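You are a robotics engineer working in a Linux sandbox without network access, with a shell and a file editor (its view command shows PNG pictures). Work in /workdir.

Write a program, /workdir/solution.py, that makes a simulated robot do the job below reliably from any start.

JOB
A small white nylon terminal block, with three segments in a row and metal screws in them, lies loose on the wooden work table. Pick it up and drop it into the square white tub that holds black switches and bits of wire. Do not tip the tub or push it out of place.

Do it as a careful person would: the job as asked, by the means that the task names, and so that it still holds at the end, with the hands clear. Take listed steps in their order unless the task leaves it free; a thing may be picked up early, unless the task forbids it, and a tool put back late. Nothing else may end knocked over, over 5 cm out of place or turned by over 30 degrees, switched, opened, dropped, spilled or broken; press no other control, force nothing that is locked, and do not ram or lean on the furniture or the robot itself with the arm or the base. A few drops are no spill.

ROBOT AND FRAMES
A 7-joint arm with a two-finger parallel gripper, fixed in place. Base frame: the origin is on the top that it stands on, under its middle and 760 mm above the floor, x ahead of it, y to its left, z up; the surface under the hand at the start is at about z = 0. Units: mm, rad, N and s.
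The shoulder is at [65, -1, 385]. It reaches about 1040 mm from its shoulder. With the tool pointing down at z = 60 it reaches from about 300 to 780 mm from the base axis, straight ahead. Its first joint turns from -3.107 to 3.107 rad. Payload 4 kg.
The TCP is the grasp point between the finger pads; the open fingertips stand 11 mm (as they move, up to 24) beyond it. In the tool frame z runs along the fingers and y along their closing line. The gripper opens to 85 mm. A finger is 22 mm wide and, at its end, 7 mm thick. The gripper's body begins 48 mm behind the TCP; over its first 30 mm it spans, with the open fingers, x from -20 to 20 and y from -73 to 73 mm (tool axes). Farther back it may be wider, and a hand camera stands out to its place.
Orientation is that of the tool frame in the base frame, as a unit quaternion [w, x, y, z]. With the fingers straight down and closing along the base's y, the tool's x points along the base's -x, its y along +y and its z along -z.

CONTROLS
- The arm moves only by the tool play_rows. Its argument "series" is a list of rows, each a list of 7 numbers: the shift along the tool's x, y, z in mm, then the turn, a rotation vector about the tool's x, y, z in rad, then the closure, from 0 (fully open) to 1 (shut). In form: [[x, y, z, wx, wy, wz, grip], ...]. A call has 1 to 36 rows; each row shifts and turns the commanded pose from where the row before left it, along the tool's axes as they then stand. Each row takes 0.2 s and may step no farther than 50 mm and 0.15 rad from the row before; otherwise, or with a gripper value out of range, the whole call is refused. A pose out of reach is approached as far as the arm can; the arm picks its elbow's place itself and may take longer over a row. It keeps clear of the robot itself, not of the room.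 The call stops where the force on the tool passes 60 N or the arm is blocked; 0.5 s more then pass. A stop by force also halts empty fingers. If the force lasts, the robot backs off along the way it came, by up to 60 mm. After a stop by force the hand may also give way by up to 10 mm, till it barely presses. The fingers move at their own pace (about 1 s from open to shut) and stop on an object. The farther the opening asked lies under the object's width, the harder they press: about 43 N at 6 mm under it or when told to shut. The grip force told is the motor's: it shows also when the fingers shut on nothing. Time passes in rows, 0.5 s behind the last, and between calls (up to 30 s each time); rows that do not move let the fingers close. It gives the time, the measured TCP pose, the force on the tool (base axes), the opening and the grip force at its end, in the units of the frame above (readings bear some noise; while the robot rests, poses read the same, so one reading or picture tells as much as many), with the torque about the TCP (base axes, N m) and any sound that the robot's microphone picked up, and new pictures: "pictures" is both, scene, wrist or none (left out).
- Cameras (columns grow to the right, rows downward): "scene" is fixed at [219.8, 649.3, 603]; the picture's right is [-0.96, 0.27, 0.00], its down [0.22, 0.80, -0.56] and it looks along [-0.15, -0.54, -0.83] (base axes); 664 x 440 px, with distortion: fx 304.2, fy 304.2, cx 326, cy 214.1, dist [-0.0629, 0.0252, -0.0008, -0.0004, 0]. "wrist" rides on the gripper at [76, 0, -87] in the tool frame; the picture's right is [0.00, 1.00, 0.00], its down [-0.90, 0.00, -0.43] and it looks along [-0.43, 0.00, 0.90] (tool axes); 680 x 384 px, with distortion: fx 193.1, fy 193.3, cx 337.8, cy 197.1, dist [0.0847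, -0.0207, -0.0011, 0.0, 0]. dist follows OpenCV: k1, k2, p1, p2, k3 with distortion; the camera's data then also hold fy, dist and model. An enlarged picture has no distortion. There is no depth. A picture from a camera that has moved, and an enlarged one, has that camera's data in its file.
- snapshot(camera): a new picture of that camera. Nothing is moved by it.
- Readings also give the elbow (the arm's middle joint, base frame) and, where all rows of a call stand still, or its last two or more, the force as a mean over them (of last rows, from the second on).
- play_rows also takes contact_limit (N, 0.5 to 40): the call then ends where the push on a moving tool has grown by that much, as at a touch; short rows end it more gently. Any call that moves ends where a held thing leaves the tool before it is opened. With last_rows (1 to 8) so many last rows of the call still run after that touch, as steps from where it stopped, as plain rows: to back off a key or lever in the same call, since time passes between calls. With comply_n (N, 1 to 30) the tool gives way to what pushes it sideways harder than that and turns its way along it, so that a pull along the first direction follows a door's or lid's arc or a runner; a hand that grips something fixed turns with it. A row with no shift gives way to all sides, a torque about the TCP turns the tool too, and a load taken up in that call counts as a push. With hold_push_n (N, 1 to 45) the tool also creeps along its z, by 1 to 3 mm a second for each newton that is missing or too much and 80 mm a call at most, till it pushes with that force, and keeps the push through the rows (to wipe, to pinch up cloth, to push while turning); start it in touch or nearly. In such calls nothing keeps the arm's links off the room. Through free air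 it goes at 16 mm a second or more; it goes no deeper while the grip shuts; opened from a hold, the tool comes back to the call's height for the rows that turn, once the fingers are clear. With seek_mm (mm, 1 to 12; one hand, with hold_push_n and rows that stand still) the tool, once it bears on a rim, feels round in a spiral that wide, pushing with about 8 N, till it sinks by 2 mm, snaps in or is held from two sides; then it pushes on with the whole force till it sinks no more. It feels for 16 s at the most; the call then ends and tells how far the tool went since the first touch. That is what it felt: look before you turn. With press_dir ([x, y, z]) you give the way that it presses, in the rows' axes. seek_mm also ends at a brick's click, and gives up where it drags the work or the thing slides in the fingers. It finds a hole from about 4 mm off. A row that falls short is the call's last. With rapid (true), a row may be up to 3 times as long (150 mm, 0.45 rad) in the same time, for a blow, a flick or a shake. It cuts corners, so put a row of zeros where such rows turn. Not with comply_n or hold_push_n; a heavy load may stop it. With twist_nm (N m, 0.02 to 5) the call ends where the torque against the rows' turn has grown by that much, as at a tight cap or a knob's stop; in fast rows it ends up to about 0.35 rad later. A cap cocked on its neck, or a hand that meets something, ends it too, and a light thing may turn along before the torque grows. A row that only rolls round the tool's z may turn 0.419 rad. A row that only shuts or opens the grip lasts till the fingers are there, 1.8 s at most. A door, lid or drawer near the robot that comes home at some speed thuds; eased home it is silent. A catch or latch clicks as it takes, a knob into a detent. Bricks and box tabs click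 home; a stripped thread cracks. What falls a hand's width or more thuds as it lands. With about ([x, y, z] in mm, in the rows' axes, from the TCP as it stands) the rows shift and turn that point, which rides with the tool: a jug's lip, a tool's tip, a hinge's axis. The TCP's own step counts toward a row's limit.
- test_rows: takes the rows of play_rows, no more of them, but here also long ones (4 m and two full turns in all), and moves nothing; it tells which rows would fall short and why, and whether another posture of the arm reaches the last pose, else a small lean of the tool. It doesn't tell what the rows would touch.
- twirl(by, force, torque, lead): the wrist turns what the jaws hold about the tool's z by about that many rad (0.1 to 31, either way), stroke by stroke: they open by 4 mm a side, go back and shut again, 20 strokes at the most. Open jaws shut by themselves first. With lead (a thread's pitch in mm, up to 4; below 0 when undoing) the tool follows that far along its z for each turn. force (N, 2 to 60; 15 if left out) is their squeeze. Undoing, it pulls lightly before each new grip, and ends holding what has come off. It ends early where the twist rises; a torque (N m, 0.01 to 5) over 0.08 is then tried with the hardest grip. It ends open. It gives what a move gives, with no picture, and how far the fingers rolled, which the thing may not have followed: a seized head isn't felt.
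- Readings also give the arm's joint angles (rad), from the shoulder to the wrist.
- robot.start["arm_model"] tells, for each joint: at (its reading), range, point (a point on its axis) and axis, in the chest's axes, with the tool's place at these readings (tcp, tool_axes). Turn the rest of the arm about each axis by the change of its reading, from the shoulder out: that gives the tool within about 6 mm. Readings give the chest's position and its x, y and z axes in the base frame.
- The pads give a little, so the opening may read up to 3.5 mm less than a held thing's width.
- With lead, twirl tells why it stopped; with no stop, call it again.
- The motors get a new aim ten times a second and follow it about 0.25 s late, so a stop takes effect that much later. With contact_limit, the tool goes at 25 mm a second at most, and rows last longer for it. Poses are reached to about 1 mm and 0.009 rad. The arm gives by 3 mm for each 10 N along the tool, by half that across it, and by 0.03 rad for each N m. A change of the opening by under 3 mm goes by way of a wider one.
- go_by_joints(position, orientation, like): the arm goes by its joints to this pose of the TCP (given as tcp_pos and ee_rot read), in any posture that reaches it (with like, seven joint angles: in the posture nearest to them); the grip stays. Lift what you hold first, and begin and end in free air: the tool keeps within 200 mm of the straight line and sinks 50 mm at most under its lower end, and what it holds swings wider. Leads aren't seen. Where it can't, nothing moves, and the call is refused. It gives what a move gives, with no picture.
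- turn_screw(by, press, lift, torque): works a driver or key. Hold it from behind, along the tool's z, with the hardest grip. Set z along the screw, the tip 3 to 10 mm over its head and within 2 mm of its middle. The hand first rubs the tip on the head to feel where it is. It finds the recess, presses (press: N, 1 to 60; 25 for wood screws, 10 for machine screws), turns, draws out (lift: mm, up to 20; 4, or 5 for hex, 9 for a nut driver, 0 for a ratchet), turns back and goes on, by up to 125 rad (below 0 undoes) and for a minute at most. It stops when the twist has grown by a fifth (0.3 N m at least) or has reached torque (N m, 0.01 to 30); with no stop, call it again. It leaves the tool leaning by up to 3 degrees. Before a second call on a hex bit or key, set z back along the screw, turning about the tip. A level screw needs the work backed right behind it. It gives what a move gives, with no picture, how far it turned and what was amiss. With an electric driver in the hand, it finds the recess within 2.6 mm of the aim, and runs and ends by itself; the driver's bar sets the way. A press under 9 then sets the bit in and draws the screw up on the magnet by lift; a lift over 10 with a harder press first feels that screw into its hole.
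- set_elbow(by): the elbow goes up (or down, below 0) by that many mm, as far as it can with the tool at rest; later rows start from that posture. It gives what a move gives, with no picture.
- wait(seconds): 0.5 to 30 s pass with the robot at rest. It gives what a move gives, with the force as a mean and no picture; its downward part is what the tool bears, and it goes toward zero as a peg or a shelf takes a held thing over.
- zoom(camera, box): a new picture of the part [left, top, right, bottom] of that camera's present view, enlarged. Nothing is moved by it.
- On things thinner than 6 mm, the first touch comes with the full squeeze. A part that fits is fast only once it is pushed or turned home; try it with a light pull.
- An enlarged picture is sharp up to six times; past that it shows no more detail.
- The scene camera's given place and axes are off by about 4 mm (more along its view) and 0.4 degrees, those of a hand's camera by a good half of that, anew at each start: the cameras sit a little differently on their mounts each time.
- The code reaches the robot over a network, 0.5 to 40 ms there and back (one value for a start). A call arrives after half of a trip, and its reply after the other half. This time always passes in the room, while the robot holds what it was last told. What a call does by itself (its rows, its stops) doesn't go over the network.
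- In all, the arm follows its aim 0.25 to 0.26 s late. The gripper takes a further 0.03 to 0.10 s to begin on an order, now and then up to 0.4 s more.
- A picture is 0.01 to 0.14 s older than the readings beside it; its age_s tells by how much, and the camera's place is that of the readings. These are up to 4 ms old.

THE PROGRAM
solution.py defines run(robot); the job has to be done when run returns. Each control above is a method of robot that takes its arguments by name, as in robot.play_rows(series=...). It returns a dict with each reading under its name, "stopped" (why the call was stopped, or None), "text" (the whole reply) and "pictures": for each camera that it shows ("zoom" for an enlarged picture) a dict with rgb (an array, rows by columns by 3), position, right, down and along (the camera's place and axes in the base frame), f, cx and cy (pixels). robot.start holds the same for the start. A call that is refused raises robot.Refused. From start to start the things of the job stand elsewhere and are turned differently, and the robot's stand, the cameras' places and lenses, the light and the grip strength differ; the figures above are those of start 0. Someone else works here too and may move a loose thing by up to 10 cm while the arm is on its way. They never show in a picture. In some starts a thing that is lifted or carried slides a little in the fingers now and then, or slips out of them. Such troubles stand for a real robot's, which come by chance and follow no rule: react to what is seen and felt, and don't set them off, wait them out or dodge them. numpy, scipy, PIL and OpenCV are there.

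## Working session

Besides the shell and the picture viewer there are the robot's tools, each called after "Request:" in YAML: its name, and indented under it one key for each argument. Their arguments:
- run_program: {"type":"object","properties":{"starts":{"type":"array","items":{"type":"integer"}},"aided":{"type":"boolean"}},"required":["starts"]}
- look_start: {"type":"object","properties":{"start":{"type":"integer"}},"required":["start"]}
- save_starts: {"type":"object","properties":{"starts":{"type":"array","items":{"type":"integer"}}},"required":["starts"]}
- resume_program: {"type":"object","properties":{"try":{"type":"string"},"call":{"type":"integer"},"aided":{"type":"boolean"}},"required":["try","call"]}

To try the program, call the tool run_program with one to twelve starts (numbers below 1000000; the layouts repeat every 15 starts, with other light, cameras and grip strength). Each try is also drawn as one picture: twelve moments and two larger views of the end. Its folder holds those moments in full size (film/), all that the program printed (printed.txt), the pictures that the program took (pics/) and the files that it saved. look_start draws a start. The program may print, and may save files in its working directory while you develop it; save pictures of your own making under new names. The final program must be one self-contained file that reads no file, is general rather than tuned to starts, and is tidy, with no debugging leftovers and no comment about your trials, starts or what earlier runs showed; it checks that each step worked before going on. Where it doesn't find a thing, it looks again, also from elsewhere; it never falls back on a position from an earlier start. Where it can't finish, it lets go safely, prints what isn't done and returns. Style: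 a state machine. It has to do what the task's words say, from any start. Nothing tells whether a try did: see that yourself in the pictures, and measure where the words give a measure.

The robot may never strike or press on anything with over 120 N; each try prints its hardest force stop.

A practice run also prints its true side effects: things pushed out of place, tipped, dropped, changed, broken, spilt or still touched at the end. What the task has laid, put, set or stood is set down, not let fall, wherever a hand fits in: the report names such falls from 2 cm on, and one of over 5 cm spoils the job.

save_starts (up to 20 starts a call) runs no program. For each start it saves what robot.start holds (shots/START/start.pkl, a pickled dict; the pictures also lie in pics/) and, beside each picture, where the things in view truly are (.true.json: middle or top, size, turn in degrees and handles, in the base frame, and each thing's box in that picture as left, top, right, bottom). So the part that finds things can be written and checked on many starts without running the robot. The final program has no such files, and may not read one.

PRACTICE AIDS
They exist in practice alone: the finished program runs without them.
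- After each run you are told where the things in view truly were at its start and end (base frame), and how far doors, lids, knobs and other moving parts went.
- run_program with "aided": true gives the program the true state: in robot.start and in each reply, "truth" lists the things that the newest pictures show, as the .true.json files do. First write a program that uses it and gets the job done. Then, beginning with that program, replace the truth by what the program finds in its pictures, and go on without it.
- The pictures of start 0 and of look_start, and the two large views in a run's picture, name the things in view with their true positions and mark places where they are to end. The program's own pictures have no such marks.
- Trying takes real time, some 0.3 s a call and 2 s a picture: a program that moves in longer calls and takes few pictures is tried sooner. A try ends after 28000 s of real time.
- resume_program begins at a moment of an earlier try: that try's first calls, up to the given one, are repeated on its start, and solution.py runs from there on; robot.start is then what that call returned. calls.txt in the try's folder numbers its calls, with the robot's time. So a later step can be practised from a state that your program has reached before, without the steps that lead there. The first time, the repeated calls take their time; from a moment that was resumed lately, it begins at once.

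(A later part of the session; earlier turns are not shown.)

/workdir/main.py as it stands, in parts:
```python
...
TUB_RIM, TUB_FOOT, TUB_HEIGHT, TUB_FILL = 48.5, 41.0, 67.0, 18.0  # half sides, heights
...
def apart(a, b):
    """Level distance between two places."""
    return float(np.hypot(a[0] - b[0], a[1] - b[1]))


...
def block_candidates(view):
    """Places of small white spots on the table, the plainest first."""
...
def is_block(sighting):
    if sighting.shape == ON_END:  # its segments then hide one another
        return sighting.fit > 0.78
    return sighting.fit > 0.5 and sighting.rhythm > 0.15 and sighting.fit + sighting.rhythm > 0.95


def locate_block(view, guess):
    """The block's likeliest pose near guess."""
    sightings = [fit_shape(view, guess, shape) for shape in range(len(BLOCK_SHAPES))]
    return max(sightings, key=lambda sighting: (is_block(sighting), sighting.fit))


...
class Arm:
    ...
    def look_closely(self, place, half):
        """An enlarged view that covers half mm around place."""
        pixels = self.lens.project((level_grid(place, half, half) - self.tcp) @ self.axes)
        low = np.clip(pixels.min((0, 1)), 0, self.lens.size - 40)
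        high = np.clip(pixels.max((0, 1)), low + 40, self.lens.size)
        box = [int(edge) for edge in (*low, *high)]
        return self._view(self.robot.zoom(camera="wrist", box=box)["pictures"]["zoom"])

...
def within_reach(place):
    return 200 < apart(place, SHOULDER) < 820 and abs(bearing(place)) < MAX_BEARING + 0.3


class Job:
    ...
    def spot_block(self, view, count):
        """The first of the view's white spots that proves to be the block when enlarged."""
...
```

```bash
cd /workdir; wc main.py; sed -n 1,420p main.py
```

```text
  928  4822 40751 main.py
"""Pick up the three-way terminal block and drop it into the white parts tub.

Everything is found with the wrist camera.  The block and the tub are located by
matching their outlines, the block's neighbours by stereo from five viewpoints.
Lengths are in mm, angles in rad, and places are in the base frame unless noted.
"""
import itertools
from collections import Counter
from dataclasses import dataclass

import cv2
import numpy as np
from scipy import ndimage
from scipy.spatial import KDTree
from scipy.spatial.transform import Rotation

UP = np.array([0.0, 0.0, 1.0])

# The things of the job.
BLOCK_WIDTH, BLOCK_HEIGHT, BLOCK_PITCH = 17.0, 15.0, 9.9
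TUB_RIM, TUB_FOOT, TUB_HEIGHT, TUB_FILL = 48.5, 41.0, 67.0, 18.0  # half sides, heights
CABLE_HEIGHT = 9.0

# The hand, in the tool frame.  Its outline is given by height above the fingertips.
FULL_GAP = 85.0
SHOULDER = np.array([60.0, 0.0, 0.0])  # on the first joint's axis, in the base frame
CAMERA = np.array([76.0, 0.0, -87.0])
HAND_LEVELS = [0, 6, 36, 40, 47, 60, 80, 95]
HAND_HALF_WIDTH = [11, 11, 11, 14, 14, 14, 17, 20]  # along x
HAND_THICKNESS = [8, 13.5, 13.5, 16, 31, 37, 46, 52]  # along y, from a pad's face outward

# Heights of the TCP.
SURVEY_Z, INSPECT_Z, SAFE_Z, CARRY_Z, RELEASE_Z = 280.0, 200.0, 170.0, 112.0, 51.0

TUB_FIT = 0.45  # least outline fit of the tub, seen from above
MAX_BEARING = 1.6  # of a viewpoint, to either side; the robot's post stands farther round
MAX_VISITS = 12  # to any one state


# ---------------------------------------------------------------- geometry

def wrap(angle, period=2 * np.pi):
    return (angle + period / 2) % period - period / 2


def ramp(value, zero, one):
    return np.clip((value - zero) / (one - zero), 0, 1)


def turned(yaw):
    c, s = np.cos(yaw), np.sin(yaw)
    return np.array([[c, -s, 0], [s, c, 0], [0, 0, 1]])


def at_height(place, z):
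    return np.array([place[0], place[1], z], float)


def apart(a, b):
    """Level distance between two places."""
    return float(np.hypot(a[0] - b[0], a[1] - b[1]))


def bearing(place):
    """Direction of a place as seen from the first joint."""
    return float(np.arctan2(place[1] - SHOULDER[1], place[0] - SHOULDER[0]))


def around_shoulder(direction, radius, z):
    return at_height(SHOULDER + radius * turned(direction)[:, 0], z)


def corners(xs, ys, zs):
    return np.array(list(itertools.product(xs, ys, zs)), float)


def tool_axes(yaw, lean=0.0):
    """Fingers down, looking along yaw; a positive lean tips the hand away from its camera."""
    return turned(yaw) @ Rotation.from_euler("y", np.pi + lean).as_matrix()


def tip_reach(gap):
    """How far the fingertips stand beyond the TCP at this opening."""
    return float(np.interp(gap, [0, 17, 42, 65, FULL_GAP], [24, 24, 22.5, 18, 11]))


def level_grid(centre, half, step, yaw=0.0):
    """A square of points around centre; columns run along yaw."""
    count = int(round(half / step))
    ticks = np.arange(-count, count + 1) * step
    x, y = np.meshgrid(ticks, ticks)
    return np.dstack([x, y, np.zeros_like(x)]) @ turned(yaw).T + centre


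def fill_hull(canvas, pixels):
    hull = cv2.convexHull(np.round(np.clip(pixels, -1e4, 1e4) * 16).astype(np.int32))
    cv2.fillConvexPoly(canvas, hull, 1, shift=4)


def grown(mask, radius):
    size = 2 * max(1, int(round(radius))) + 1
    return cv2.dilate(mask, cv2.getStructuringElement(cv2.MORPH_ELLIPSE, (size, size)))


# ---------------------------------------------------------------- pictures

class Camera:
    """The place, axes and lens that a picture was taken with."""

    def __init__(self, picture):
        self.eye = np.array(picture["position"], float)
        self.axes = np.array([picture["right"], picture["down"], picture["along"]], float)
        self.focal = np.array([picture["f"], picture.get("fy", picture["f"])], float)
        self.centre = np.array([picture["cx"], picture["cy"]], float)
        self.dist = np.array(picture.get("dist", np.zeros(5)), float)
        self.size = np.array(np.shape(picture["rgb"])[1::-1])

    def project(self, points):
        local = (np.asarray(points, float) - self.eye) @ self.axes.T
        depth = np.maximum(local[..., 2], 1e-3)
        x, y = local[..., 0] / depth, local[..., 1] / depth
        k1, k2, p1, p2, k3 = self.dist
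        r2 = np.minimum(x * x + y * y, 4.0)
        gain = 1 + r2 * (k1 + r2 * (k2 + r2 * k3))
        bent = [x * gain + 2 * p1 * x * y + p2 * (r2 + 2 * x * x),
                y * gain + p1 * (r2 + 2 * y * y) + 2 * p2 * x * y]
        return np.stack(bent, -1) * self.focal + self.centre


class View(Camera):
    """A wrist picture with maps of what is clear of the hand, white, lit and wooden in it."""

    def __init__(self, picture, tcp, axes, gap, holding=False):
        super().__init__(picture)
        self.rgb = np.asarray(picture["rgb"], np.float32)
        self.clear = 1 - self._hand_mask(tcp, axes, gap, holding)
        self.grey = self.rgb.mean(2)
        self.white, self.lit, self.wood = self._materials()

    def _hand_mask(self, tcp, axes, gap, holding):
        tip, inner = tip_reach(gap), (0.0 if holding else gap / 2 - 2)
        ahead = 22 if holding else 14
        parts = [corners([-25, 25], [-45, 45], [-42, -80])]
        for side in (-1, 1):
            parts.append(corners([-14, ahead], [side * inner, side * (gap / 2 + 17)], [tip + 3, -30]))
            parts.append(np.vstack([
                corners([-20, 20], [side * inner, side * (gap / 2 + 34)], [tip - 36]),
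                corners([-20, 20], [side * 5, side * 78], [-80])]))
        mask = np.zeros(self.rgb.shape[:2], np.float32)
        for part in parts:
            fill_hull(mask, self.project(tcp + part @ axes.T))
        return mask

    def _materials(self):
        """Colour and brightness are judged against the wood, so the lighting drops out."""
        smooth = cv2.GaussianBlur(self.rgb, (0, 0), 0.6)
        value = smooth.max(2)
        colour = (value - smooth.min(2)) / (value + 4)
        warm = (smooth[..., 0] > smooth[..., 1]) & (smooth[..., 1] > smooth[..., 2])
        plain_wood = warm & (colour > 0.38) & (value > 45) & (self.clear > 0)
        if plain_wood.mean() > 0.02:
            wood_colour, wood_value = np.median(colour[plain_wood]), np.median(value[plain_wood])
        else:
            wood_colour, wood_value = 0.6, np.percentile(value, 90)
        lit = ramp(value / wood_value, 0.35, 0.6)
        white = lit * ramp(colour / wood_colour, 0.75, 0.45)
        wood = warm & (colour > 0.6 * wood_colour)
        return [layer.astype(np.float32) for layer in (white, lit, wood)]

    def sample(self, layer, grid):
        pixels = np.clip(self.project(grid), -1e4, 1e4).astype(np.float32)
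        return cv2.remap(layer, pixels[..., 0], pixels[..., 1], cv2.INTER_LINEAR)

    def outline(self, parts, centre, yaw, half, step):
        """Convex parts standing at centre, as this camera sees them on level_grid(centre)."""
        count = int(round(half / step))
        canvas = np.zeros((2 * count + 1, 2 * count + 1), np.float32)
        for part in parts:
            rays = centre + part @ turned(yaw).T - self.eye
            hits = self.eye + rays * (centre[2] - self.eye[2]) / rays[:, 2:]
            fill_hull(canvas, (hits - centre)[:, :2] / step + count)
        return canvas


@dataclass
class Sighting:
    place: np.ndarray
    yaw: float
    fit: float  # how well the outline fits, up to 1
    shape: int = 0
    rhythm: float = 0.0  # how plainly equal segments repeat, up to about 1.5


def best_match(view, guess, reach, half, step, poses, pattern, least_seen):
    """Slide pattern(yaw, shape), a list of (weight, layer, region), over the view near guess."""
    grid = level_grid(guess, half + reach, step)
    seen = view.sample(view.clear, grid)
    layers = {"white": view.sample(view.white, grid) * seen, "lit": view.sample(view.lit, grid) * seen}
    best = Sighting(np.array(guess, float), 0.0, -1.0)
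    if seen.mean() < 0.05:
        return best
    for yaw, shape in poses:
        fit = 0.0
        for weight, layer, region in pattern(yaw, shape):
            area = cv2.matchTemplate(seen, region, cv2.TM_CCORR)
            mean = cv2.matchTemplate(layers[layer], region, cv2.TM_CCORR) / np.maximum(area, 1)
            fit = fit + weight * np.where(area > least_seen * region.sum() + 1, mean, weight < 0)
        row, column = np.unravel_index(np.argmax(fit), fit.shape)
        if fit[row, column] > best.fit:
            margin = (len(grid) - len(fit)) // 2
            best = Sighting(grid[row + margin, column + margin], yaw, float(fit[row, column]), shape)
    return best


# ---------------------------------------------------------------- the tub

def match_tub(view, guess, reach, step, yaws, least_seen, contents_weight=0.6):
    """The best place near guess for white walls around dark contents."""
    guess, half = at_height(guess, TUB_HEIGHT), 100.0

    def square(half_side, z):
        ends = half_side * np.array([[1, 0.86], [0.86, 1]])
        return np.array([[*(end * signs), z - TUB_HEIGHT] for end in ends
                         for signs in itertools.product((-1, 1), repeat=2)])

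    def pattern(yaw, _):
        def drawn(*parts):
            return view.outline([np.vstack(parts)], guess, yaw, half, step)
        body = drawn(square(TUB_RIM, TUB_HEIGHT), square(TUB_FOOT, 0))
        contents = drawn(square(TUB_RIM - 6, TUB_HEIGHT)) * drawn(square(TUB_FOOT - 3, TUB_FILL))
        rim = body - drawn(square(TUB_RIM - 6, TUB_HEIGHT))
        around = grown(body, 7 / step) - body
        return [(0.6, "white", rim), (0.4, "white", body - contents),
                (-0.6, "white", around), (-contents_weight, "lit", contents)]

    return best_match(view, guess, reach, half, step, [(y, 0) for y in yaws], pattern, least_seen)


def locate_tub(view, guess, reach=40.0, least_seen=0.7):
    rough = match_tub(view, guess, reach, 2.5, np.radians(np.arange(0, 90, 6)), least_seen)
    yaws = rough.yaw + np.radians(np.arange(-4, 5, 2))
    return match_tub(view, rough.place, 5.0, 1.0, yaws, least_seen)


def tub_candidates(view):
    """Likely tubs anywhere in the view, the best first."""
    tile, found = 110.0, []
    yaws = np.radians(np.arange(0, 90, 10))
    for guess in level_grid(at_height(view.eye, TUB_HEIGHT), 4 * tile, tile).reshape(-1, 3):
        if view.sample(view.white * view.clear, level_grid(guess, tile, 5.0)).mean() > 0.03:
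            found.append(match_tub(view, guess, 0.6 * tile, 4.0, yaws, 0.6))
    return sorted(found, key=lambda sighting: -sighting.fit)


def tub_walls(tub):
    """Points on the tub's walls, which are too plain for stereo."""
    ticks = np.linspace(-1, 1, 40)
    side = np.stack([np.ones_like(ticks), ticks, np.zeros_like(ticks)], 1)
    square = np.vstack([side @ turned(tub.yaw + quarter * np.pi / 2).T for quarter in range(4)])
    return np.vstack([at_height(tub.place, z) + square * np.interp(z, [0, TUB_HEIGHT], [TUB_FOOT, TUB_RIM])
                      for z in np.linspace(8, TUB_HEIGHT, 4)])


def block_in_tub(view, tub):
    """Whether a patch as wide as the block and as white as the walls lies on the dark contents."""
    step, radius = 0.5, BLOCK_HEIGHT / 2 - 0.5
    walls = np.percentile(view.sample(view.grey, level_grid(tub.place, TUB_RIM, step, tub.yaw)), 85)
    grid = level_grid(at_height(tub.place, TUB_FILL + 7), TUB_FOOT - 3, step, tub.yaw)
    bright = view.sample(view.white, grid) * ramp(view.sample(view.grey, grid) / walls, 0.35, 0.65)
    disc = np.linalg.norm(level_grid(np.zeros(3), radius, step), axis=2) < radius
    return ndimage.correlate(bright, disc / disc.sum(), mode="constant").max() > 0.75


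# ---------------------------------------------------------------- the block

def block_shapes():
    """The block as convex parts: upright, on its side, on its head and on end.

    The origin is over its middle, half an upright block's height above the table.
    """
    foot, half = -BLOCK_HEIGHT / 2, BLOCK_WIDTH / 2
    parts = [corners([-BLOCK_PITCH, BLOCK_PITCH], [-4, 4], [foot, foot + 4])]
    for x in (-BLOCK_PITCH, 0, BLOCK_PITCH):
        parts.append(corners([x - 3.6, x + 3.6], [-half, half], [foot, foot + 7]))
        parts += [corners([x - 2.5, x + 2.5], [y - 2.5, y + 2.5], [0, -foot]) for y in (-4.8, 4.8)]
    rolls = Rotation.from_euler("xy", [[0, 0], [90, 0], [180, 0], [0, 90]], degrees=True)
    shapes = [np.array(parts) @ roll.T for roll in rolls.as_matrix()]
    return [shape + (foot - shape[..., 2].min()) * UP for shape in shapes]


UPRIGHT, ON_SIDE, ON_HEAD, ON_END = range(4)
BLOCK_SHAPES = block_shapes()
BLOCK_SIZES = [np.ptp(shape, axis=(0, 1)) for shape in BLOCK_SHAPES]


def block_candidates(view):
    """Places of small white spots on the table, the plainest first."""
    step = 1.5
    grid = level_grid(at_height(view.eye, BLOCK_HEIGHT / 2), 420.0, step)
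    seen, white = view.sample(view.clear, grid), view.sample(view.white, grid)
    radius = np.linalg.norm(level_grid(np.zeros(3), 27.0, step), axis=2)

    def mean(layer, region):
        return cv2.filter2D(layer, -1, (region / region.sum()).astype(np.float32))

    ring = (radius > 19) & (radius < 26)
    spot = mean(white * seen, radius < 9) - mean(np.maximum(white, 1 - seen), ring)
    peaks = (spot == ndimage.maximum_filter(spot, 17)) & (spot > 0.25)
    rank = spot + 0.5 * mean(view.sample(view.wood, grid), ring)
    return list(grid[peaks][np.argsort(-rank[peaks])])


def match_block(view, guess, reach, step, poses):
    half = 27.0

    def pattern(yaw, shape):
        body = view.outline(BLOCK_SHAPES[shape], guess, yaw, half, step)
        return [(1.0, "white", body), (-1.0, "white", grown(body, 3 / step) - body)]

    return best_match(view, guess, reach, half, step, poses, pattern, 0.5)


def segment_rhythm(view, block):
    """How much better the block matches itself one segment along than half a segment along."""
    step, best = 0.25, -1.0
    for yaw in block.yaw + np.radians([-4, 0, 4]):
        grey = view.sample(view.grey, level_grid(block.place + 4 * UP, 20.0, step, yaw))
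        detail = cv2.GaussianBlur(grey, (0, 0), 0.5 / step) - cv2.GaussianBlur(grey, (0, 0), 2 / step)
        across, along = int(13.5 / step), int(7 / step)
        strip = detail[across:-across, along:-along]

        def likeness(shift):
            count = int(round(shift / step))
            a, b = strip[:, count:], strip[:, :-count]
            a, b = a - a.mean(), b - b.mean()
            return float((a * b).mean() / (a.std() * b.std() + 1.0))

        whole = max(likeness(BLOCK_PITCH + slack) for slack in (-0.5, 0, 0.5))
        best = max(best, whole - likeness(BLOCK_PITCH / 2))
    return best


def fit_shape(view, guess, shape):
    """The best pose near guess of the block lying in one way."""
    yaws = np.radians(np.arange(0, 360 if shape in (ON_SIDE, ON_END) else 180, 10))
    rough = match_block(view, guess, 12.0, 0.8, [(yaw, shape) for yaw in yaws])
    yaws = rough.yaw + np.radians(np.arange(-8, 9, 2))
    block = match_block(view, rough.place, 2.4, 0.4, [(yaw, shape) for yaw in yaws])
    block.rhythm = segment_rhythm(view, block)
    return block


def is_block(sighting):
    if sighting.shape == ON_END:  # its segments then hide one another
        return sighting.fit > 0.78
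    return sighting.fit > 0.5 and sighting.rhythm > 0.15 and sighting.fit + sighting.rhythm > 0.95


def locate_block(view, guess):
    """The block's likeliest pose near guess."""
    sightings = [fit_shape(view, guess, shape) for shape in range(len(BLOCK_SHAPES))]
    return max(sightings, key=lambda sighting: (is_block(sighting), sighting.fit))


def block_is_there(view, block):
    now = match_block(view, block.place, 12.0, 0.8, [(block.yaw, block.shape)])
    return now.fit > 0.45 * block.fit and apart(now.place, block.place) < 4.5


# ---------------------------------------------------------------- room for the hand

# Between views from one height, a point h above the table shifts on the table's plane
# by the baseline times its parallax, h / (camera height - h).
PARALLAXES = np.arange(-0.8, 0.8, 0.016)


def fine_detail(view, grid):
    colour = np.log(view.sample(view.rgb, grid) + 25)
    return cv2.GaussianBlur(colour, (0, 0), 0.8) - cv2.GaussianBlur(colour, (0, 0), 2.5)


def well_seen(view, grid):
    return 1 - grown(1 - view.sample(view.clear, grid), 7)


def mismatches(first, second, grid, step):
    """How unlike two views are around each point of the grid, for each parallax."""
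    def amount(detail):
        return cv2.blur(cv2.transform(np.abs(detail), np.ones((1, 3))), (7, 7))

    own, other, seen = fine_detail(first, grid), fine_detail(second, grid), well_seen(second, grid)
    strength, costs = amount(own), []
    for parallax in PARALLAXES:
        shift = np.c_[np.eye(2), (second.eye - first.eye)[:2] * parallax / step]
        moved, valid = (cv2.warpAffine(layer, shift, grid.shape[:2]) for layer in (other, seen))
        costs.append(np.where(valid > 0.99, amount(own - moved) / (strength + amount(moved) + 0.01), 0.6))
    return np.array(costs, np.float32)


def triangulate(costs, grid, eye):
    """The best matching point behind each point of the grid, and its cost: 1 where unsure."""
    levels = np.arange(len(PARALLAXES), dtype=np.int16)
    best = np.clip(costs.argmin(0), 1, levels[-2]).astype(np.int16)
    before, least, after = (np.take_along_axis(costs, best[None] + k, 0)[0] for k in (-1, 0, 1))
    between = 0.5 * (before - after) / np.maximum(np.maximum(before, after) - least, 1e-6)
    points = eye + (grid - eye) / (1 + np.interp(best + between, levels, PARALLAXES))[..., None]
    rival = np.where(np.abs(levels[:, None, None] - best) > 4, costs, 1).min(0)
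    sure = (least < 0.42) & (least < 0.85 * rival)
    table = sure & (np.abs(points[..., 2]) < 7)
    if table.sum() > 500:
        points[..., 2] -= np.median(points[table, 2])
    return points, np.where(sure, least, 1.0)


def stereo_points(views, centre):
    """Points on the edges that the first view shows around centre.

    The other views stand in a ring around the first.  An edge looks different from its
    two sides, so each one is taken from the two adjacent views that match it best.
    """
```

```bash
cd /workdir; sed -n 420,928p main.py
```

```text
    """
    step, first = 0.8, views[0]
    grid = level_grid(at_height(centre, 0), 125.0, step)
    costs = [mismatches(first, view, grid, step) for view in views[1:]]
    points, least = map(np.array, zip(*(triangulate((costs[k] + costs[k - 1]) / 2, grid, first.eye)
                                        for k in range(len(costs)))))
    points = np.take_along_axis(points, least.argmin(0)[None, ..., None], 0)[0]
    slope = np.hypot(*np.gradient(fine_detail(first, grid), axis=(0, 1))).sum(2)
    edge = (slope > 0.03) & (slope > 0.75 * ndimage.maximum_filter(slope, 5))
    sure = edge & (least.min(0) < 1) & (well_seen(first, grid) > 0.99)
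    return points[sure]


def without_strays(points):
    return points[KDTree(points).query_ball_point(points, 4.0, return_length=True) >= 7]


def surroundings(views, block):
    """The height of what the block lies on, and points on whatever else stands near it.

    Stereo gives the tall things.  It blurs low ones, such as cables, with the block, so
    these are taken from their colour wherever stereo shows that something stands up.
    """
    view, size = views[0], BLOCK_SIZES[block.shape]

    def beyond_block(places):
        rays = places - view.eye
        level = view.eye + rays * (size[2] / 2 - view.eye[2]) / rays[:, 2:]
        return (np.abs((level - block.place) @ turned(block.yaw)) - size / 2)[:, :2].max(1)

    points = stereo_points(views, block.place)
    own = without_strays(points[beyond_block(points) < 0])[:, 2]
    floor = max(float(np.percentile(own, 80)) - size[2] + 1.5, 0.0) if len(own) >= 10 else 0.0
    raised = without_strays(points[(beyond_block(points) > 7) & (points[:, 2] > 2.5)])
    tall = raised[raised[:, 2] > CABLE_HEIGHT + 4]
    tall = tall[np.unique(np.round(tall / 2.5), axis=0, return_index=True)[1]]

    grid = level_grid(at_height(block.place, CABLE_HEIGHT), 60.0, 2.5)
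    low = grid[view.sample((1 - view.wood) * view.clear, grid) > 0.5]
    low = low[(beyond_block(low) > 2.5) & (KDTree(raised).query(low)[0] < 18)]
    return floor, np.vstack([tall, low])


@dataclass
class Grasp:
    tcp: np.ndarray
    yaw: float
    lean: float
    gap: float  # opening on the way down
    width: float  # of the block between the pads
    depth: float  # of the fingertips below the block's top
    cost: float

    def backed_off(self, distance):
        return self.tcp - distance * tool_axes(self.yaw, self.lean)[:, 2]


def hand_clearance(local, gap):
    """Distance of points from the hand; local holds tool x, tool y and height above the tips."""
    x, y, height = local.T
    level = height + 4
    beside = np.maximum(np.abs(x) - np.interp(level, HAND_LEVELS, HAND_HALF_WIDTH), 0)
    outward = np.maximum(np.abs(y) - gap / 2 - np.interp(level, HAND_LEVELS, HAND_THICKNESS), 0)
    fingers = np.linalg.norm([beside, outward, np.maximum(-height, 0)], axis=0)
    body = np.linalg.norm(np.maximum([x - 100, -60 - x, np.abs(y) - 45, 98 - height], 0), axis=0)
    return np.minimum(fingers, body)


def pad_overlap(span, depth, lean, offset):
    """Area in mm2 that a pad covers of a face span wide, its lowest corner depth below the top."""
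    half = HAND_HALF_WIDTH[0]
    along, below = np.meshgrid(np.arange(0.5, span) - span / 2 - offset, np.arange(0.5, depth))
    above = depth - below - half * abs(np.sin(lean))
    beside = along * np.cos(lean) - above * np.sin(lean)
    return float(np.sum((np.abs(beside) < half) & (along * np.sin(lean) + above * np.cos(lean) > 0)))


def plan_grasps(block, obstacles):
    """Ways to take the block, costed to favour those that are clear, firm, square and upright."""
    obstacles = np.vstack([obstacles, obstacles[obstacles[:, 2] > 25][::2] * [1, 1, 0.6]])
    margin = np.interp(obstacles[:, 2], [CABLE_HEIGHT, 30], [5, 10])  # tall things are less sure
    *footprint, tallness = BLOCK_SIZES[block.shape]
    top = block.place[2] - BLOCK_HEIGHT / 2 + tallness
    grasps = []
    for quarter, skew, lean, offset, play, depth in itertools.product(
            range(4), (0, -10, 10), (0, -12, 12, 20, 27), (0, -2.5, 2.5, -5, 5), (8.0, 4.5),
            (tallness - 2.5, 0.55 * tallness)):
        span, width = np.roll(footprint, quarter)
        cost = 0.3 * (quarter % 2) + 0.05 * abs(skew) + 0.0015 * lean ** 2 + 0.2 * (8 - play)
        cost += 0.03 * offset ** 2
        skew, lean = np.radians([skew, lean])
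        cost += 12 * ramp(pad_overlap(span, depth, lean, offset), 240, 40) ** 2
        yaw = block.yaw + quarter * np.pi / 2 + skew
        axes = tool_axes(yaw, lean)
        gap = width + span * abs(np.sin(skew)) + 2 * play
        tips = at_height(block.place + offset * turned(yaw)[:, 0],
                         top - depth + HAND_HALF_WIDTH[0] * abs(np.sin(lean)))
        local = (obstacles - tips) @ axes * [1, 1, -1]
        cost += np.sum(ramp(hand_clearance(local, gap), margin, 0) ** 3)
        x, y, height = local.T
        if np.sum((np.abs(y) < 10) & (x > 0) & (x < 0.6 * height + 10)) > 3:
            cost += 1.5  # the camera would not see the block
        grasps.append(Grasp(tips - tip_reach(width) * axes[:, 2], yaw, lean, gap, width, depth, cost))
    return grasps


# ---------------------------------------------------------------- the arm

class Slipped(Exception):
    """The held block left the fingers."""


class Blocked(Exception):
    """A move through what should be free air did not arrive."""


class Arm:
    """Moves and pictures in base coordinates."""

    ROLL_LIMIT = 2.75  # of the last joint; it is near 0 where the camera looks toward the base

    def __init__(self, robot):
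        self.robot = robot
        self.reading = robot.start
        self.closure = 1 - min(self.gap, FULL_GAP) / FULL_GAP
        self.holding = False
        self.lens = Camera(robot.start["pictures"]["wrist"])  # kept in the tool frame
        self.lens.eye = (self.lens.eye - self.tcp) @ self.axes
        self.lens.axes = self.lens.axes @ self.axes
        self.camera_error = None  # of the camera's place, in the tool frame, once measured

    @property
    def tcp(self):
        return np.array(self.reading["tcp_pos"], float)

    @property
    def axes(self):
        return Rotation.from_quat(np.roll(self.reading["ee_rot"], -1)).as_matrix()

    @property
    def gap(self):
        return float(self.reading["finger_gap"])

    @property
    def yaw(self):
        return float(np.arctan2(-self.axes[0, 1], self.axes[1, 1]))

    @property
    def lean(self):
        return float(-np.arcsin(self.axes[:, 2] @ turned(self.yaw)[:, 0]))

    def roll(self, place, yaw):
        """About where the last joint would stand with the tool at place, turned on to yaw."""
        joint = self.reading["joint angles"][6]
        now = joint + wrap(self.yaw - bearing(self.tcp) + np.pi - joint)
        return now + yaw - self.yaw - bearing(place) + bearing(self.tcp)

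    def easy_yaw(self, place, limit=ROLL_LIMIT - 0.15):
        """The yaw nearest to the present one that keeps the last joint within limit."""
        roll = self.roll(place, self.yaw)
        return self.yaw + np.clip(roll, -limit, limit) - roll

    def unwound(self, place, yaw):
        """The same direction as yaw, counted so that the last joint can turn to it."""
        roll = self.roll(place, yaw)
        return yaw + wrap(roll) - roll

    def _rows(self, place, yaw, lean, stride, twist=0.13):
        """Rows that swing around the first joint, setting off and arriving gently."""
        start = np.array([bearing(self.tcp), apart(self.tcp, SHOULDER), self.tcp[2], self.yaw, self.lean])
        change = np.array([bearing(place), apart(place, SHOULDER), place[2], yaw, lean]) - start
        length = np.linalg.norm(change[:3] * [max(start[1], start[1] + change[1]), 1, 1])
        ticks = np.arange(int(max(length / stride, np.linalg.norm(change[3:]) / twist)) + 4) + 1
        pace = np.minimum(np.minimum(ticks, ticks[::-1]), 3)
        rows, tcp, axes = [], self.tcp, self.axes
        for done in pace.cumsum() / pace.sum():
            pose = start + done * change
            next_tcp, next_axes = around_shoulder(*pose[:3]), tool_axes(*pose[3:])
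            spin = Rotation.from_matrix(axes.T @ next_axes).as_rotvec()
            rows.append([*((next_tcp - tcp) @ axes).tolist(), *spin.tolist(), self.closure])
            tcp, axes = next_tcp, next_axes
        return rows

    def _still(self):
        return [0.0] * 6 + [self.closure]

    def _play(self, rows, **options):
        for first in range(0, len(rows), 36):
            self.reading = self.robot.play_rows(series=rows[first:first + 36], **options)
            if self.holding and (self.gap < 3 or "left the tool" in str(self.reading["stopped"])):
                self.holding = False
                raise Slipped
            if self.reading["stopped"]:
                return

    def can_reach(self, place, yaw, lean):
        rows = self._rows(place, yaw, lean, stride=100.0, twist=0.4)
        return "fall short" not in self.robot.test_rows(series=rows)["text"]

    def move(self, place, yaw=None, lean=0.0, stride=35.0):
        """Go through free air and come to rest."""
        yaw = self.easy_yaw(place) if yaw is None else yaw
        self._play(self._rows(place, yaw, lean, stride) + [self._still()] * 2)
        if np.linalg.norm(self.tcp - place) > 12:
            raise Blocked

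    def feel(self, place, limit):
        """Go slowly until a light touch; returns how far short of place the tool stopped."""
        self._play(self._rows(place, self.yaw, self.lean, 5.0) + [self._still()], contact_limit=limit)
        return float(np.linalg.norm(self.tcp - place))

    def back_off(self, distance):
        self.move(self.tcp - distance * self.axes[:, 2], self.yaw, self.lean, stride=15.0)

    def rise(self, z):
        if self.tcp[2] < z - 5:
            self.move(at_height(self.tcp, z), self.yaw)

    def set_gap(self, gap):
        self.closure = float(np.clip(1 - gap / FULL_GAP, 0, 1))
        self._play([self._still()] * 2)

    def _view(self, picture):
        view = View(picture, self.tcp, self.axes, self.gap, self.holding)
        if self.camera_error is not None:
            view.eye -= self.axes @ self.camera_error
        return view

    def look(self):
        picture = self.robot.snapshot(camera="wrist")["pictures"]["wrist"]
        return self._view(picture)

    def look_closely(self, place, half):
        """An enlarged view that covers half mm around place."""
        pixels = self.lens.project((level_grid(place, half, half) - self.tcp) @ self.axes)
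        low = np.clip(pixels.min((0, 1)), 0, self.lens.size - 40)
        high = np.clip(pixels.max((0, 1)), low + 40, self.lens.size)
        box = [int(edge) for edge in (*low, *high)]
        return self._view(self.robot.zoom(camera="wrist", box=box)["pictures"]["zoom"])

    def camera_over(self, place, z, yaw=None):
        """Bring the TCP to height z with place in the middle of the camera's free field."""
        yaw = self.easy_yaw(place) if yaw is None else yaw
        ahead = CAMERA[0] - 0.14 * (z - CAMERA[2] - place[2])
        target = place + ahead * turned(yaw)[:, 0]
        self.rise(min(z, SAFE_Z))
        direction = np.clip(bearing(target), -MAX_BEARING, MAX_BEARING)
        self.move(around_shoulder(direction, np.clip(apart(target, SHOULDER), 320, 660), z), yaw)


# ---------------------------------------------------------------- the job

def within_reach(place):
    return 200 < apart(place, SHOULDER) < 820 and abs(bearing(place)) < MAX_BEARING + 0.3


class Job:
    """Each state is a method that does one step, checks it and returns the next state."""

    def __init__(self, robot):
        self.arm = Arm(robot)
        self.refusal = robot.Refused
        self.first_bearing = bearing(self.arm.tcp)
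        self.tub = self.block = self.grasp = None
        self.obstacles = None
        self.overhang = 0.0  # of the held block below the fingertips
        self.last_seen = None  # where the block last was
        self.failed_grasps = []
        self.may_be_in_tub = False
        self.trouble = "too many tries failed"

    def run(self):
        state, visits = self.find_tub, Counter()
        while state:
            visits[state] += 1
            if visits[state] > MAX_VISITS:
                state = self.give_up
            try:
                state = state()
            except Slipped:
                state = self.recover
            except (Blocked, self.refusal):
                state = self.get_clear

    # -- finding

    def survey(self, places, z):
        """Views from over each of these places in turn, with the camera's wide field crosswise."""
        for place in places:
            if abs(bearing(place)) < MAX_BEARING + 0.5:
                self.arm.camera_over(place, z, self.arm.easy_yaw(place, limit=0.3))
                yield self.arm.look()

    def sight_tub(self, guess):
        """The tub from straight above."""
        guess = at_height(guess, TUB_HEIGHT)
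        self.arm.camera_over(guess, SURVEY_Z)
        view = self.arm.look_closely(guess, 95.0)
        return locate_tub(view, guess), view

    def find_tub(self):
        places = [] if self.tub is None else [self.tub.place]
        places += [around_shoulder(self.first_bearing + turn, radius, 0)
                   for radius, step in ((440, 0.6), (640, 0.4)) for turn in step * np.array([0, 1, -1, -2, 2])]
        for view in itertools.chain([self.arm.look()], self.survey(places, SURVEY_Z)):
            guesses = [guess for guess in tub_candidates(view) if guess.fit > 0.33 and within_reach(guess.place)]
            for guess in guesses[:2]:
                tub, _ = self.sight_tub(guess.place)
                if tub.fit > TUB_FIT:
                    self.tub = tub
                    if self.arm.holding:
                        return self.carry
                    return self.verify if self.may_be_in_tub else self.find_block
        self.trouble = "the tub was not found"
        return self.give_up

    def spot_block(self, view, count):
        """The first of the view's white spots that proves to be the block when enlarged."""
        guesses = [guess for guess in block_candidates(view)
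                   if within_reach(guess) and apart(guess, self.tub.place) > TUB_FOOT]
        for guess in guesses[:count]:
            block = locate_block(self.arm.look_closely(guess, 42.0), guess)
            if is_block(block):
                return block
        return None

    def find_block(self):
        """Search in rings around the block's last place, or else around the middle of the work."""
        centre = self.last_seen
        if centre is None:
            centre = around_shoulder(bearing(self.tub.place), 560, 0)
        for z, radius, count in ((SURVEY_Z, 200, 3), (INSPECT_Z, 110, 6), (SURVEY_Z, 330, 6)):
            ring = [centre + radius * turned(bearing(centre) + turn)[:, 0] for turn in np.arange(6) * np.pi / 3]
            for view in self.survey([centre] + ring, z):
                self.block = self.spot_block(view, count)
                if self.block:
                    self.last_seen = self.block.place
                    return self.calibrate if self.arm.camera_error is None else self.inspect
        self.trouble = "the block was not found"
        return self.give_up

    def sight_block(self, yaw):
        """The block from straight above, with the hand at this yaw; None if it has gone."""
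        self.arm.camera_over(self.block.place, INSPECT_Z, yaw)
        block = locate_block(self.arm.look_closely(self.block.place, 45.0), self.block.place)
        return block if is_block(block) or block.fit > 0.8 else None

    def calibrate(self):
        """Measure the camera's mounting error from two sightings a quarter turn apart."""
        arm, place = self.arm, self.block.place
        yaw = arm.easy_yaw(place, limit=2.2)
        turn = -np.copysign(np.pi / 2, arm.roll(place, yaw))
        first = self.sight_block(yaw)
        first_axes = arm.axes
        second = self.sight_block(arm.unwound(place, yaw + turn))
        if first is None or second is None or apart(first.place, second.place) > 14:
            return self.find_block
        error = np.linalg.solve((first_axes - arm.axes)[:2, :2], (first.place - second.place)[:2])
        arm.camera_error = np.append(error, 0.0)
        return self.inspect

    def inspect(self):
        """Measure the block's pose and what stands around it."""
        arm = self.arm
        block = self.sight_block(arm.easy_yaw(self.block.place, limit=1.2))
        if block is None:
            return self.find_block
        views, middle, yaw = [arm.look_closely(block.place, 115.0)], arm.tcp, arm.yaw
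        for quarter in range(4):
            arm.move(middle + turned(yaw + quarter * np.pi / 2) @ [32, 32, 0], arm.unwound(middle, yaw))
            views.append(arm.look_closely(block.place, 115.0))
        floor, others = surroundings(views, block)
        block.place = block.place + floor * UP
        self.block, self.obstacles = block, np.vstack([others, tub_walls(self.tub)])
        return self.approach

    # -- taking

    def choose_grasp(self):
        arm = self.arm
        grasps = plan_grasps(self.block, self.obstacles)
        for grasp in grasps:
            grasp.yaw = arm.unwound(grasp.tcp, grasp.yaw)
            grasp.cost += 0.1 * abs(grasp.yaw - arm.yaw)
            grasp.cost += 30 * max(abs(arm.roll(grasp.tcp, grasp.yaw)) - arm.ROLL_LIMIT, 0)
            grasp.cost += 4 * sum(apart(grasp.tcp, old.tcp) < 12 and abs(wrap(grasp.yaw - old.yaw, np.pi)) < 0.4
                                  for old in self.failed_grasps)
        for _ in range(25):
            best = min(grasps, key=lambda grasp: grasp.cost)
            if arm.can_reach(best.tcp, best.yaw, best.lean):
                return best
            for grasp in grasps:
                if grasp.lean == best.lean and abs(grasp.yaw - best.yaw) < 0.4:
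                    grasp.cost += 1000
        return None

    def approach(self):
        """Bring the open fingers down around the block, watching that it stays put."""
        arm = self.arm
        self.grasp = grasp = self.choose_grasp()
        if grasp is None:
            self.trouble = "the block is out of reach"
            return self.give_up
        arm.set_gap(grasp.gap)
        arm.move(grasp.backed_off(140), grasp.yaw, grasp.lean)
        arm.move(grasp.backed_off(80), arm.unwound(grasp.tcp, grasp.yaw), grasp.lean)
        if block_is_there(arm.look_closely(self.block.place, 45.0), self.block):
            short = arm.feel(grasp.tcp, limit=4.0)
            if short < grasp.depth - 5 and block_is_there(arm.look_closely(self.block.place, 45.0), self.block):
                if arm.reading["stopped"]:
                    arm.back_off(1.5)
                self.overhang = BLOCK_SIZES[self.block.shape][2] - grasp.depth + short
                return self.pick
        return self.retreat

    def pick(self):
        arm = self.arm
        arm.set_gap(0.0)
        if not self.grasp.width - 5 < arm.gap < self.grasp.width + 4:
            return self.retreat
        arm.holding = True
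        arm.back_off(75)
        return self.carry

    def retreat(self):
        """Leave a grasp that did not come off, to look afresh."""
        self.failed_grasps.append(self.grasp)
        self.arm.camera_error = None
        self.arm.set_gap(self.grasp.gap)
        self.arm.move(self.grasp.backed_off(120), self.arm.yaw, self.grasp.lean, stride=15.0)
        return self.find_block

    # -- delivering

    def carry(self):
        """Bring the block over the tub and make sure that the tub is still beneath it."""
        arm = self.arm
        z = CARRY_Z + self.overhang
        arm.rise(z)
        arm.move(at_height(self.tub.place, max(arm.tcp[2], z)), stride=25.0)
        if arm.tcp[2] > z + 10:
            arm.move(at_height(self.tub.place, z), stride=25.0)
        tub = locate_tub(arm.look(), self.tub.place, least_seen=0.25)
        if tub.fit < TUB_FIT or apart(tub.place, self.tub.place) > 9:
            return self.find_tub
        self.tub.place = (self.tub.place + tub.place) / 2
        return self.release

    def release(self):
        """Lower the block to just over the tub's contents and let go."""
        arm = self.arm
        short = arm.feel(at_height(self.tub.place, RELEASE_Z + self.overhang), limit=3.0)
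        walls = match_tub(arm.look(), self.tub.place, 7.5, 2.5, [self.tub.yaw], 0.1, contents_weight=0.0)
        if short > 20 or walls.fit < TUB_FIT:
            arm.rise(CARRY_Z)
            return self.find_tub
        if short > 3:
            arm.back_off(3)
        arm.holding, self.may_be_in_tub, self.last_seen = False, True, self.tub.place
        arm.set_gap(arm.gap + 12)
        arm.back_off(CARRY_Z - arm.tcp[2])
        return self.verify

    def verify(self):
        tub, view = self.sight_tub(self.tub.place)
        if tub.fit < TUB_FIT:
            return self.find_tub
        self.tub, self.may_be_in_tub = tub, False
        if not block_in_tub(view, tub):
            return self.find_block
        print("Done: the block lies in the tub.")
        return None

    # -- troubles

    def recover(self):
        """The block slipped out: it lies somewhere below, perhaps in the tub."""
        arm = self.arm
        self.last_seen = arm.tcp
        self.may_be_in_tub = apart(arm.tcp, self.tub.place) < 3 * TUB_RIM
        arm.back_off(max(CARRY_Z - arm.tcp[2], 1))
        arm.set_gap(self.grasp.gap)
        return self.verify if self.may_be_in_tub else self.find_block

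    def get_clear(self):
        """A move fell short: go up and begin again from what can be seen."""
        self.arm.rise(INSPECT_Z)
        return self.find_tub

    def give_up(self):
        arm = self.arm
        try:
            if arm.holding:
                grasp = self.grasp
                arm.rise(CARRY_Z)
                arm.move(grasp.backed_off(100), arm.unwound(grasp.tcp, grasp.yaw), grasp.lean)
                arm.feel(grasp.tcp, limit=4.0)
                arm.holding = False
                arm.set_gap(grasp.gap)
                arm.back_off(80)
            arm.rise(SAFE_Z)
        except (Slipped, Blocked, self.refusal):
            print("The hand could not be withdrawn as planned.")
        print(f"Not done: the block is not known to be in the tub, because {self.trouble}.")
        return None


def run(robot):
    Job(robot).run()
```

```bash
cd /workdir; cat fp.py; cat drop.py; cat rec.py; cat lg.py; nproc; uptime; free -m
```

```text
from ev4 import *
F=[];G=[]
for n,v,g,ok in samples():
    S=[fit_shape(v,g,k) for k in range(4)]
    if ok: b=max(S,key=lambda s:(is_block(s),s.fit)); G.append((round(b.fit,2),round(b.rhythm,2),b.shape,is_block(b)))
    else: F+=[(round(s.fit,2),round(s.rhythm,2),s.shape,tuple(int(x) for x in g[:2]),is_block(s)) for s in S]
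print(len(G),sorted(G,key=lambda g:g[0]+g[1])[:5],[g for g in G if not g[3]])
print(len(F)//4,'accepted',[f for f in F if f[4]])
print('lying',sorted([f for f in F if f[2]<3 and f[0]>.42],key=lambda f:-f[0]-f[1])[:10]); print('end',sorted([f for f in F if f[2]==3],reverse=True)[:4])

_carry = Job.carry; _drops = []
def _drop_carry(self):
    if len(_drops) < NDROPS:
        rng = np.random.default_rng(int(abs(self.arm.robot.start['tcp_pos'][0]) * 10) + len(_drops) + SEED)
        _drops.append(1); arm = self.arm
        f = rng.uniform(*FRACTION)
        d = apart(arm.tcp, self.tub.place)
        if d > 90:
            stop = arm.tcp + (at_height(self.tub.place, CARRY_Z) - arm.tcp) * f * (d - 50) / d
            rows = arm._rows(stop, arm.easy_yaw(stop), 0.0, 25.0)
            for r in rows[-3:]: r[6] = 0.6
            LINES.append(f'dev drop f={f:.2f} at {np.round(stop)}')
            arm.robot.play_rows(series=rows + [[0] * 6 + [0.6]])
            arm._play([arm._still()] * 3)
    return _carry(self)
Job.carry = _drop_carry


class Recorder:
    def __init__(s, robot):
        s._r = robot; s.start = robot.start; s.Refused = robot.Refused; s.log = [('start', {}, robot.start, '')]
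    def __getattr__(s, name):
        import inspect
        def call(**kw):
            where = '<'.join(f.function for f in inspect.stack(0)[1:6])
            r = getattr(s._r, name)(**kw); s.log.append((name, kw, r, where)); return r
        return call

LINES = []; STATES = []
def _fmt(x):
    if isinstance(x, Sighting): return f'S({np.round(x.place[:2])} {np.degrees(x.yaw):.0f}d s{x.shape} f{x.fit:.2f} r{x.rhythm:.2f})'
    if isinstance(x, Grasp): return f'G({np.round(x.tcp)} yaw{np.degrees(x.yaw):.0f} lean{np.degrees(x.lean):.0f} gap{x.gap:.0f} w{x.width:.0f} c{x.cost:.1f})'
    if isinstance(x, tuple): return ' '.join(_fmt(y) for y in x)
    if isinstance(x, np.ndarray): return f'n{len(x)}'
    return str(x)[:40]
def _trace(owner, name, state=False):
    import functools
    f = owner[name] if isinstance(owner, dict) else getattr(owner, name)
    @functools.wraps(f)
    def g(*a, **k):
        if state:
            LINES.append(f"{a[0].arm.reading['time']:6.1f} {name} gap {a[0].arm.gap:.1f}"); STATES.append(name); return f(*a, **k)
        r = f(*a, **k); LINES.append(f'         {name} {_fmt(r)}'); return r
    if isinstance(owner, dict): owner[name] = g
    else: setattr(owner, name, g)
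for _n in 'find_tub find_block calibrate inspect approach pick retreat carry release verify recover get_clear give_up'.split(): _trace(Job, _n, True)
for _n in 'locate_tub locate_block surroundings block_is_there block_in_tub'.split(): _trace(globals(), _n)
_trace(Job, 'choose_grasp'); _trace(Arm, 'feel')

_run = run
def run(robot):
    import pickle, builtins
    rec = Recorder(robot)
    globals()['print'] = lambda *a: LINES.append(' '.join(map(str, a)))
    try: _run(rec)
    finally:
        pickle.dump(rec.log, open('rec.pkl', 'wb')); open('log.txt', 'w').write('\n'.join(LINES) + '\n')
        builtins.print(LINES[-1], ' '.join(s[:6] for s in STATES))
import sys,pickle,numpy as np
B='three-way nylon terminal strip'
for run in sys.argv[1:]:
    print('==',run); print(open(f'runs/{run}/log.txt').read().replace('\n         ',' | '))
    last=None;t=0
    for name,kw,r,where in pickle.load(open(f'runs/{run}/rec.pkl','rb')):
        t=r.get('time',t)
        if r.get('stopped'): print('  stop',t,r['stopped'][:80],where[:40])
        for o in r.get('truth',[]):
            if o['name']==B and (last is None or np.linalg.norm(np.subtract(o['centre'],last))>3):
                last=o['centre']; print('  truth',t,last,o.get('yaw'),o.get('tilt'),where[:40])
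2
 17:44:59 up  1:00,  0 users,  load average: 1.07, 1.02, 1.00
               total        used        free      shared  buff/cache   available
Mem:            3987         407        3502          13         299        3579
Swap:              0           0           0
```

```bash
for i in $(seq 1 55); do if [ -f /tmp/bash_jobs.1000/4033ff027067/rc ]; then break; fi; sleep 10; done; cat /tmp/bash_jobs.1000/4033ff027067/stdout /tmp/bash_jobs.1000/4033ff027067/stderr /tmp/bash_jobs.1000/4033ff027067/rc
```

```text
cat: /tmp/bash_jobs.1000/4033ff027067/rc: No such file or directory
```

```bash
cd /workdir; cat ev4.py; ps aux | grep fp.py | head -2; cat /tmp/bash_jobs.1000/4033ff027067/stdout
```

```text
from ev3 import *
import main
def samples():
    for f in sorted(glob.glob('runs/006*/rec.pkl')):
        st=None;T={}
        for name,kw,r,where in pickle.load(open(f,'rb')):
            if 'tcp_pos' in r: st=r
            T.update({t['name']:t for t in r.get('truth',[])})
            if 'guess' in kw: yield f[9:16],mk(r['pictures']['zoom'],st),kw['guess'],apart(kw['guess'],T[B]['centre'])<15
    for name,tag,pic,st,T in logs():
        if tag in('survey_b','b150z','tumble250z','tumble130z'): yield name[4:],mk(pic,st),at_height(T[B]['centre'],7.5),True
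    for run in glob.glob('runs/005*'):
        for w,p,st,T in load(run[5:]):
            if 'sight_block' in w: yield run[9:],mk(p,st),at_height(T[B]['centre'],7.5),True
if __name__=='__main__':
    R=[]
    for n,v,g,ok in samples():
        b=locate_block(v,g); e=locate_block(v,g,shapes=(ON_END,))
        R.append((n,ok,b,e.fit,[v.sample(v.rgb,level_grid(b.place+4*UP,20,.25,b.yaw+d)) for d in np.radians([-4,0,4])]))
    pickle.dump(R,open('R.pkl','wb'))
    F=sorted([r for r in R if not r[1]],key=lambda r:-r[2].fit-r[2].rhythm)[:16]; G=sorted([r for r in R if r[1]],key=lambda r:r[2].rhythm+r[2].fit)[:8]
    montage([(f'f{r[2].fit:.2f} r{r[2].rhythm:.2f} e{r[3]:.2f}',r[4][1].astype(np.uint8)) for r in F+G],'pics/a.png',8,161,161)
    print(len(R),sum(r[1] for r in R),'false max fit',sorted(round(r[2].fit,2) for r in R if not r[1])[-8:],'end',sorted(round(r[3],2) for r in R if not r[1])[-5:])
agent     1712  0.0  0.0   4320  2696 ?        S    17:54   0:00 grep fp.py
61 [(0.66, 0.49, 0, True), (0.91, 0.33, 0, True), (0.92, 0.33, 0, True), (0.91, 0.35, 0, True), (0.89, 0.43, 0, True)] []
146 accepted []
lying [(0.46, 0.64, 0, (483, 282), False), (0.48, 0.55, 0, (136, 320), False), (0.47, 0.54, 2, (136, 320), False), (0.46, 0.39, 2, (137, 320), False), (0.47, 0.37, 0, (137, 320), False), (0.46, 0.34, 2, (483, 282), False), (0.75, 0.04, 0, (580, 328), False), (0.45, 0.32, 0, (446, 113), False), (0.45, 0.31, 2, (446, 113), False), (0.47, 0.29, 1, (483, 282), False)]
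end [(0.65, -0.3, 3, (136, 320), False), (0.64, 0.06, 3, (327, 130), False), (0.62, 0.41, 3, (143, 658), False), (0.62, 0.3, 3, (580, 328), False)]
```

```bash
cd /workdir; cat drop.py; tail -25 solution.py | head -8; ls runs | tail -12; df -h /workdir | tail -1
```

```text
_carry = Job.carry; _drops = []
def _drop_carry(self):
    if len(_drops) < NDROPS:
        rng = np.random.default_rng(int(abs(self.arm.robot.start['tcp_pos'][0]) * 10) + len(_drops) + SEED)
        arm = self.arm
        _drops.append((arm.tcp - self.tub.place) * [1, 1, 0]); u = _drops[0] / np.linalg.norm(_drops[0])
        stop = at_height(self.tub.place + u * rng.uniform(70, 130) + np.cross(UP, u) * rng.uniform(-50, 5), CARRY_Z)
        arm.rise(CARRY_Z); arm.move(stop + u * 30)
        rows = arm._rows(stop, arm.easy_yaw(stop), 0.0, 25.0)
        for r in rows[-3:]: r[6] = 0.6
        LINES.append(f'dev drop at {np.round(stop)}')
        arm.robot.play_rows(series=rows + [[0] * 6 + [0.6]])
        arm._play([arm._still()] * 3)
    return _carry(self)
Job.carry = _drop_carry
def run(robot):
    import pickle, builtins
    rec = Recorder(robot)
    globals()['print'] = lambda *a: LINES.append(' '.join(map(str, a)))
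    try: _run(rec)
    finally:
        pickle.dump(rec.log, open('rec.pkl', 'wb')); open('log.txt', 'w').write('\n'.join(LINES) + '\n')
        builtins.print(LINES[-1], len(STATES), 'states', STATES.count('retreat'), 'retreats', STATES.count('recover'), 'recovers', STATES.count('get_clear'), 'get_clear')
009_start32
009_start34
009_start35
009_start37
009_start39
009_start61
010_start32
010_start34
010_start37
010_start40
010_start41
010_start45
/dev/vda        252G  2.6G   79G   4% /
```

```bash
cd /workdir; python3 - <<'E'
s=open('main.py').read()
a=s.index('    def spot_block'); b=s.index('    def find_block')
s=s[:a]+'''    def spot_block(self, view, count):
        """The one among the view's white spots that looks most like the block when enlarged."""
        guesses = [guess for guess in block_candidates(view)
                   if within_reach(guess) and apart(guess, self.tub.place) > TUB_FOOT]
        likely = []
        for guess in guesses[:count]:
            block = locate_block(self.arm.look_closely(guess, 42.0), guess)
            if is_block(block):
                likely.append(block)
                if block.fit > SURE_FIT:
                    break
        return max(likely, key=lambda block: block.fit, default=None)

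'''+s[b:]
s=s.replace("block.fit > 0.8 else None","block.fit > SURE_FIT else None")
s=s.replace("MAX_BEARING = 1.6 ","SURE_FIT = 0.8  # outline fit of the block that leaves no doubt\nMAX_BEARING = 1.6 ")
open('main.py','w').write(s)
E
(cat main.py rec.py) > solution.py; python3 -c "import solution"
```

```text
(no output)
```

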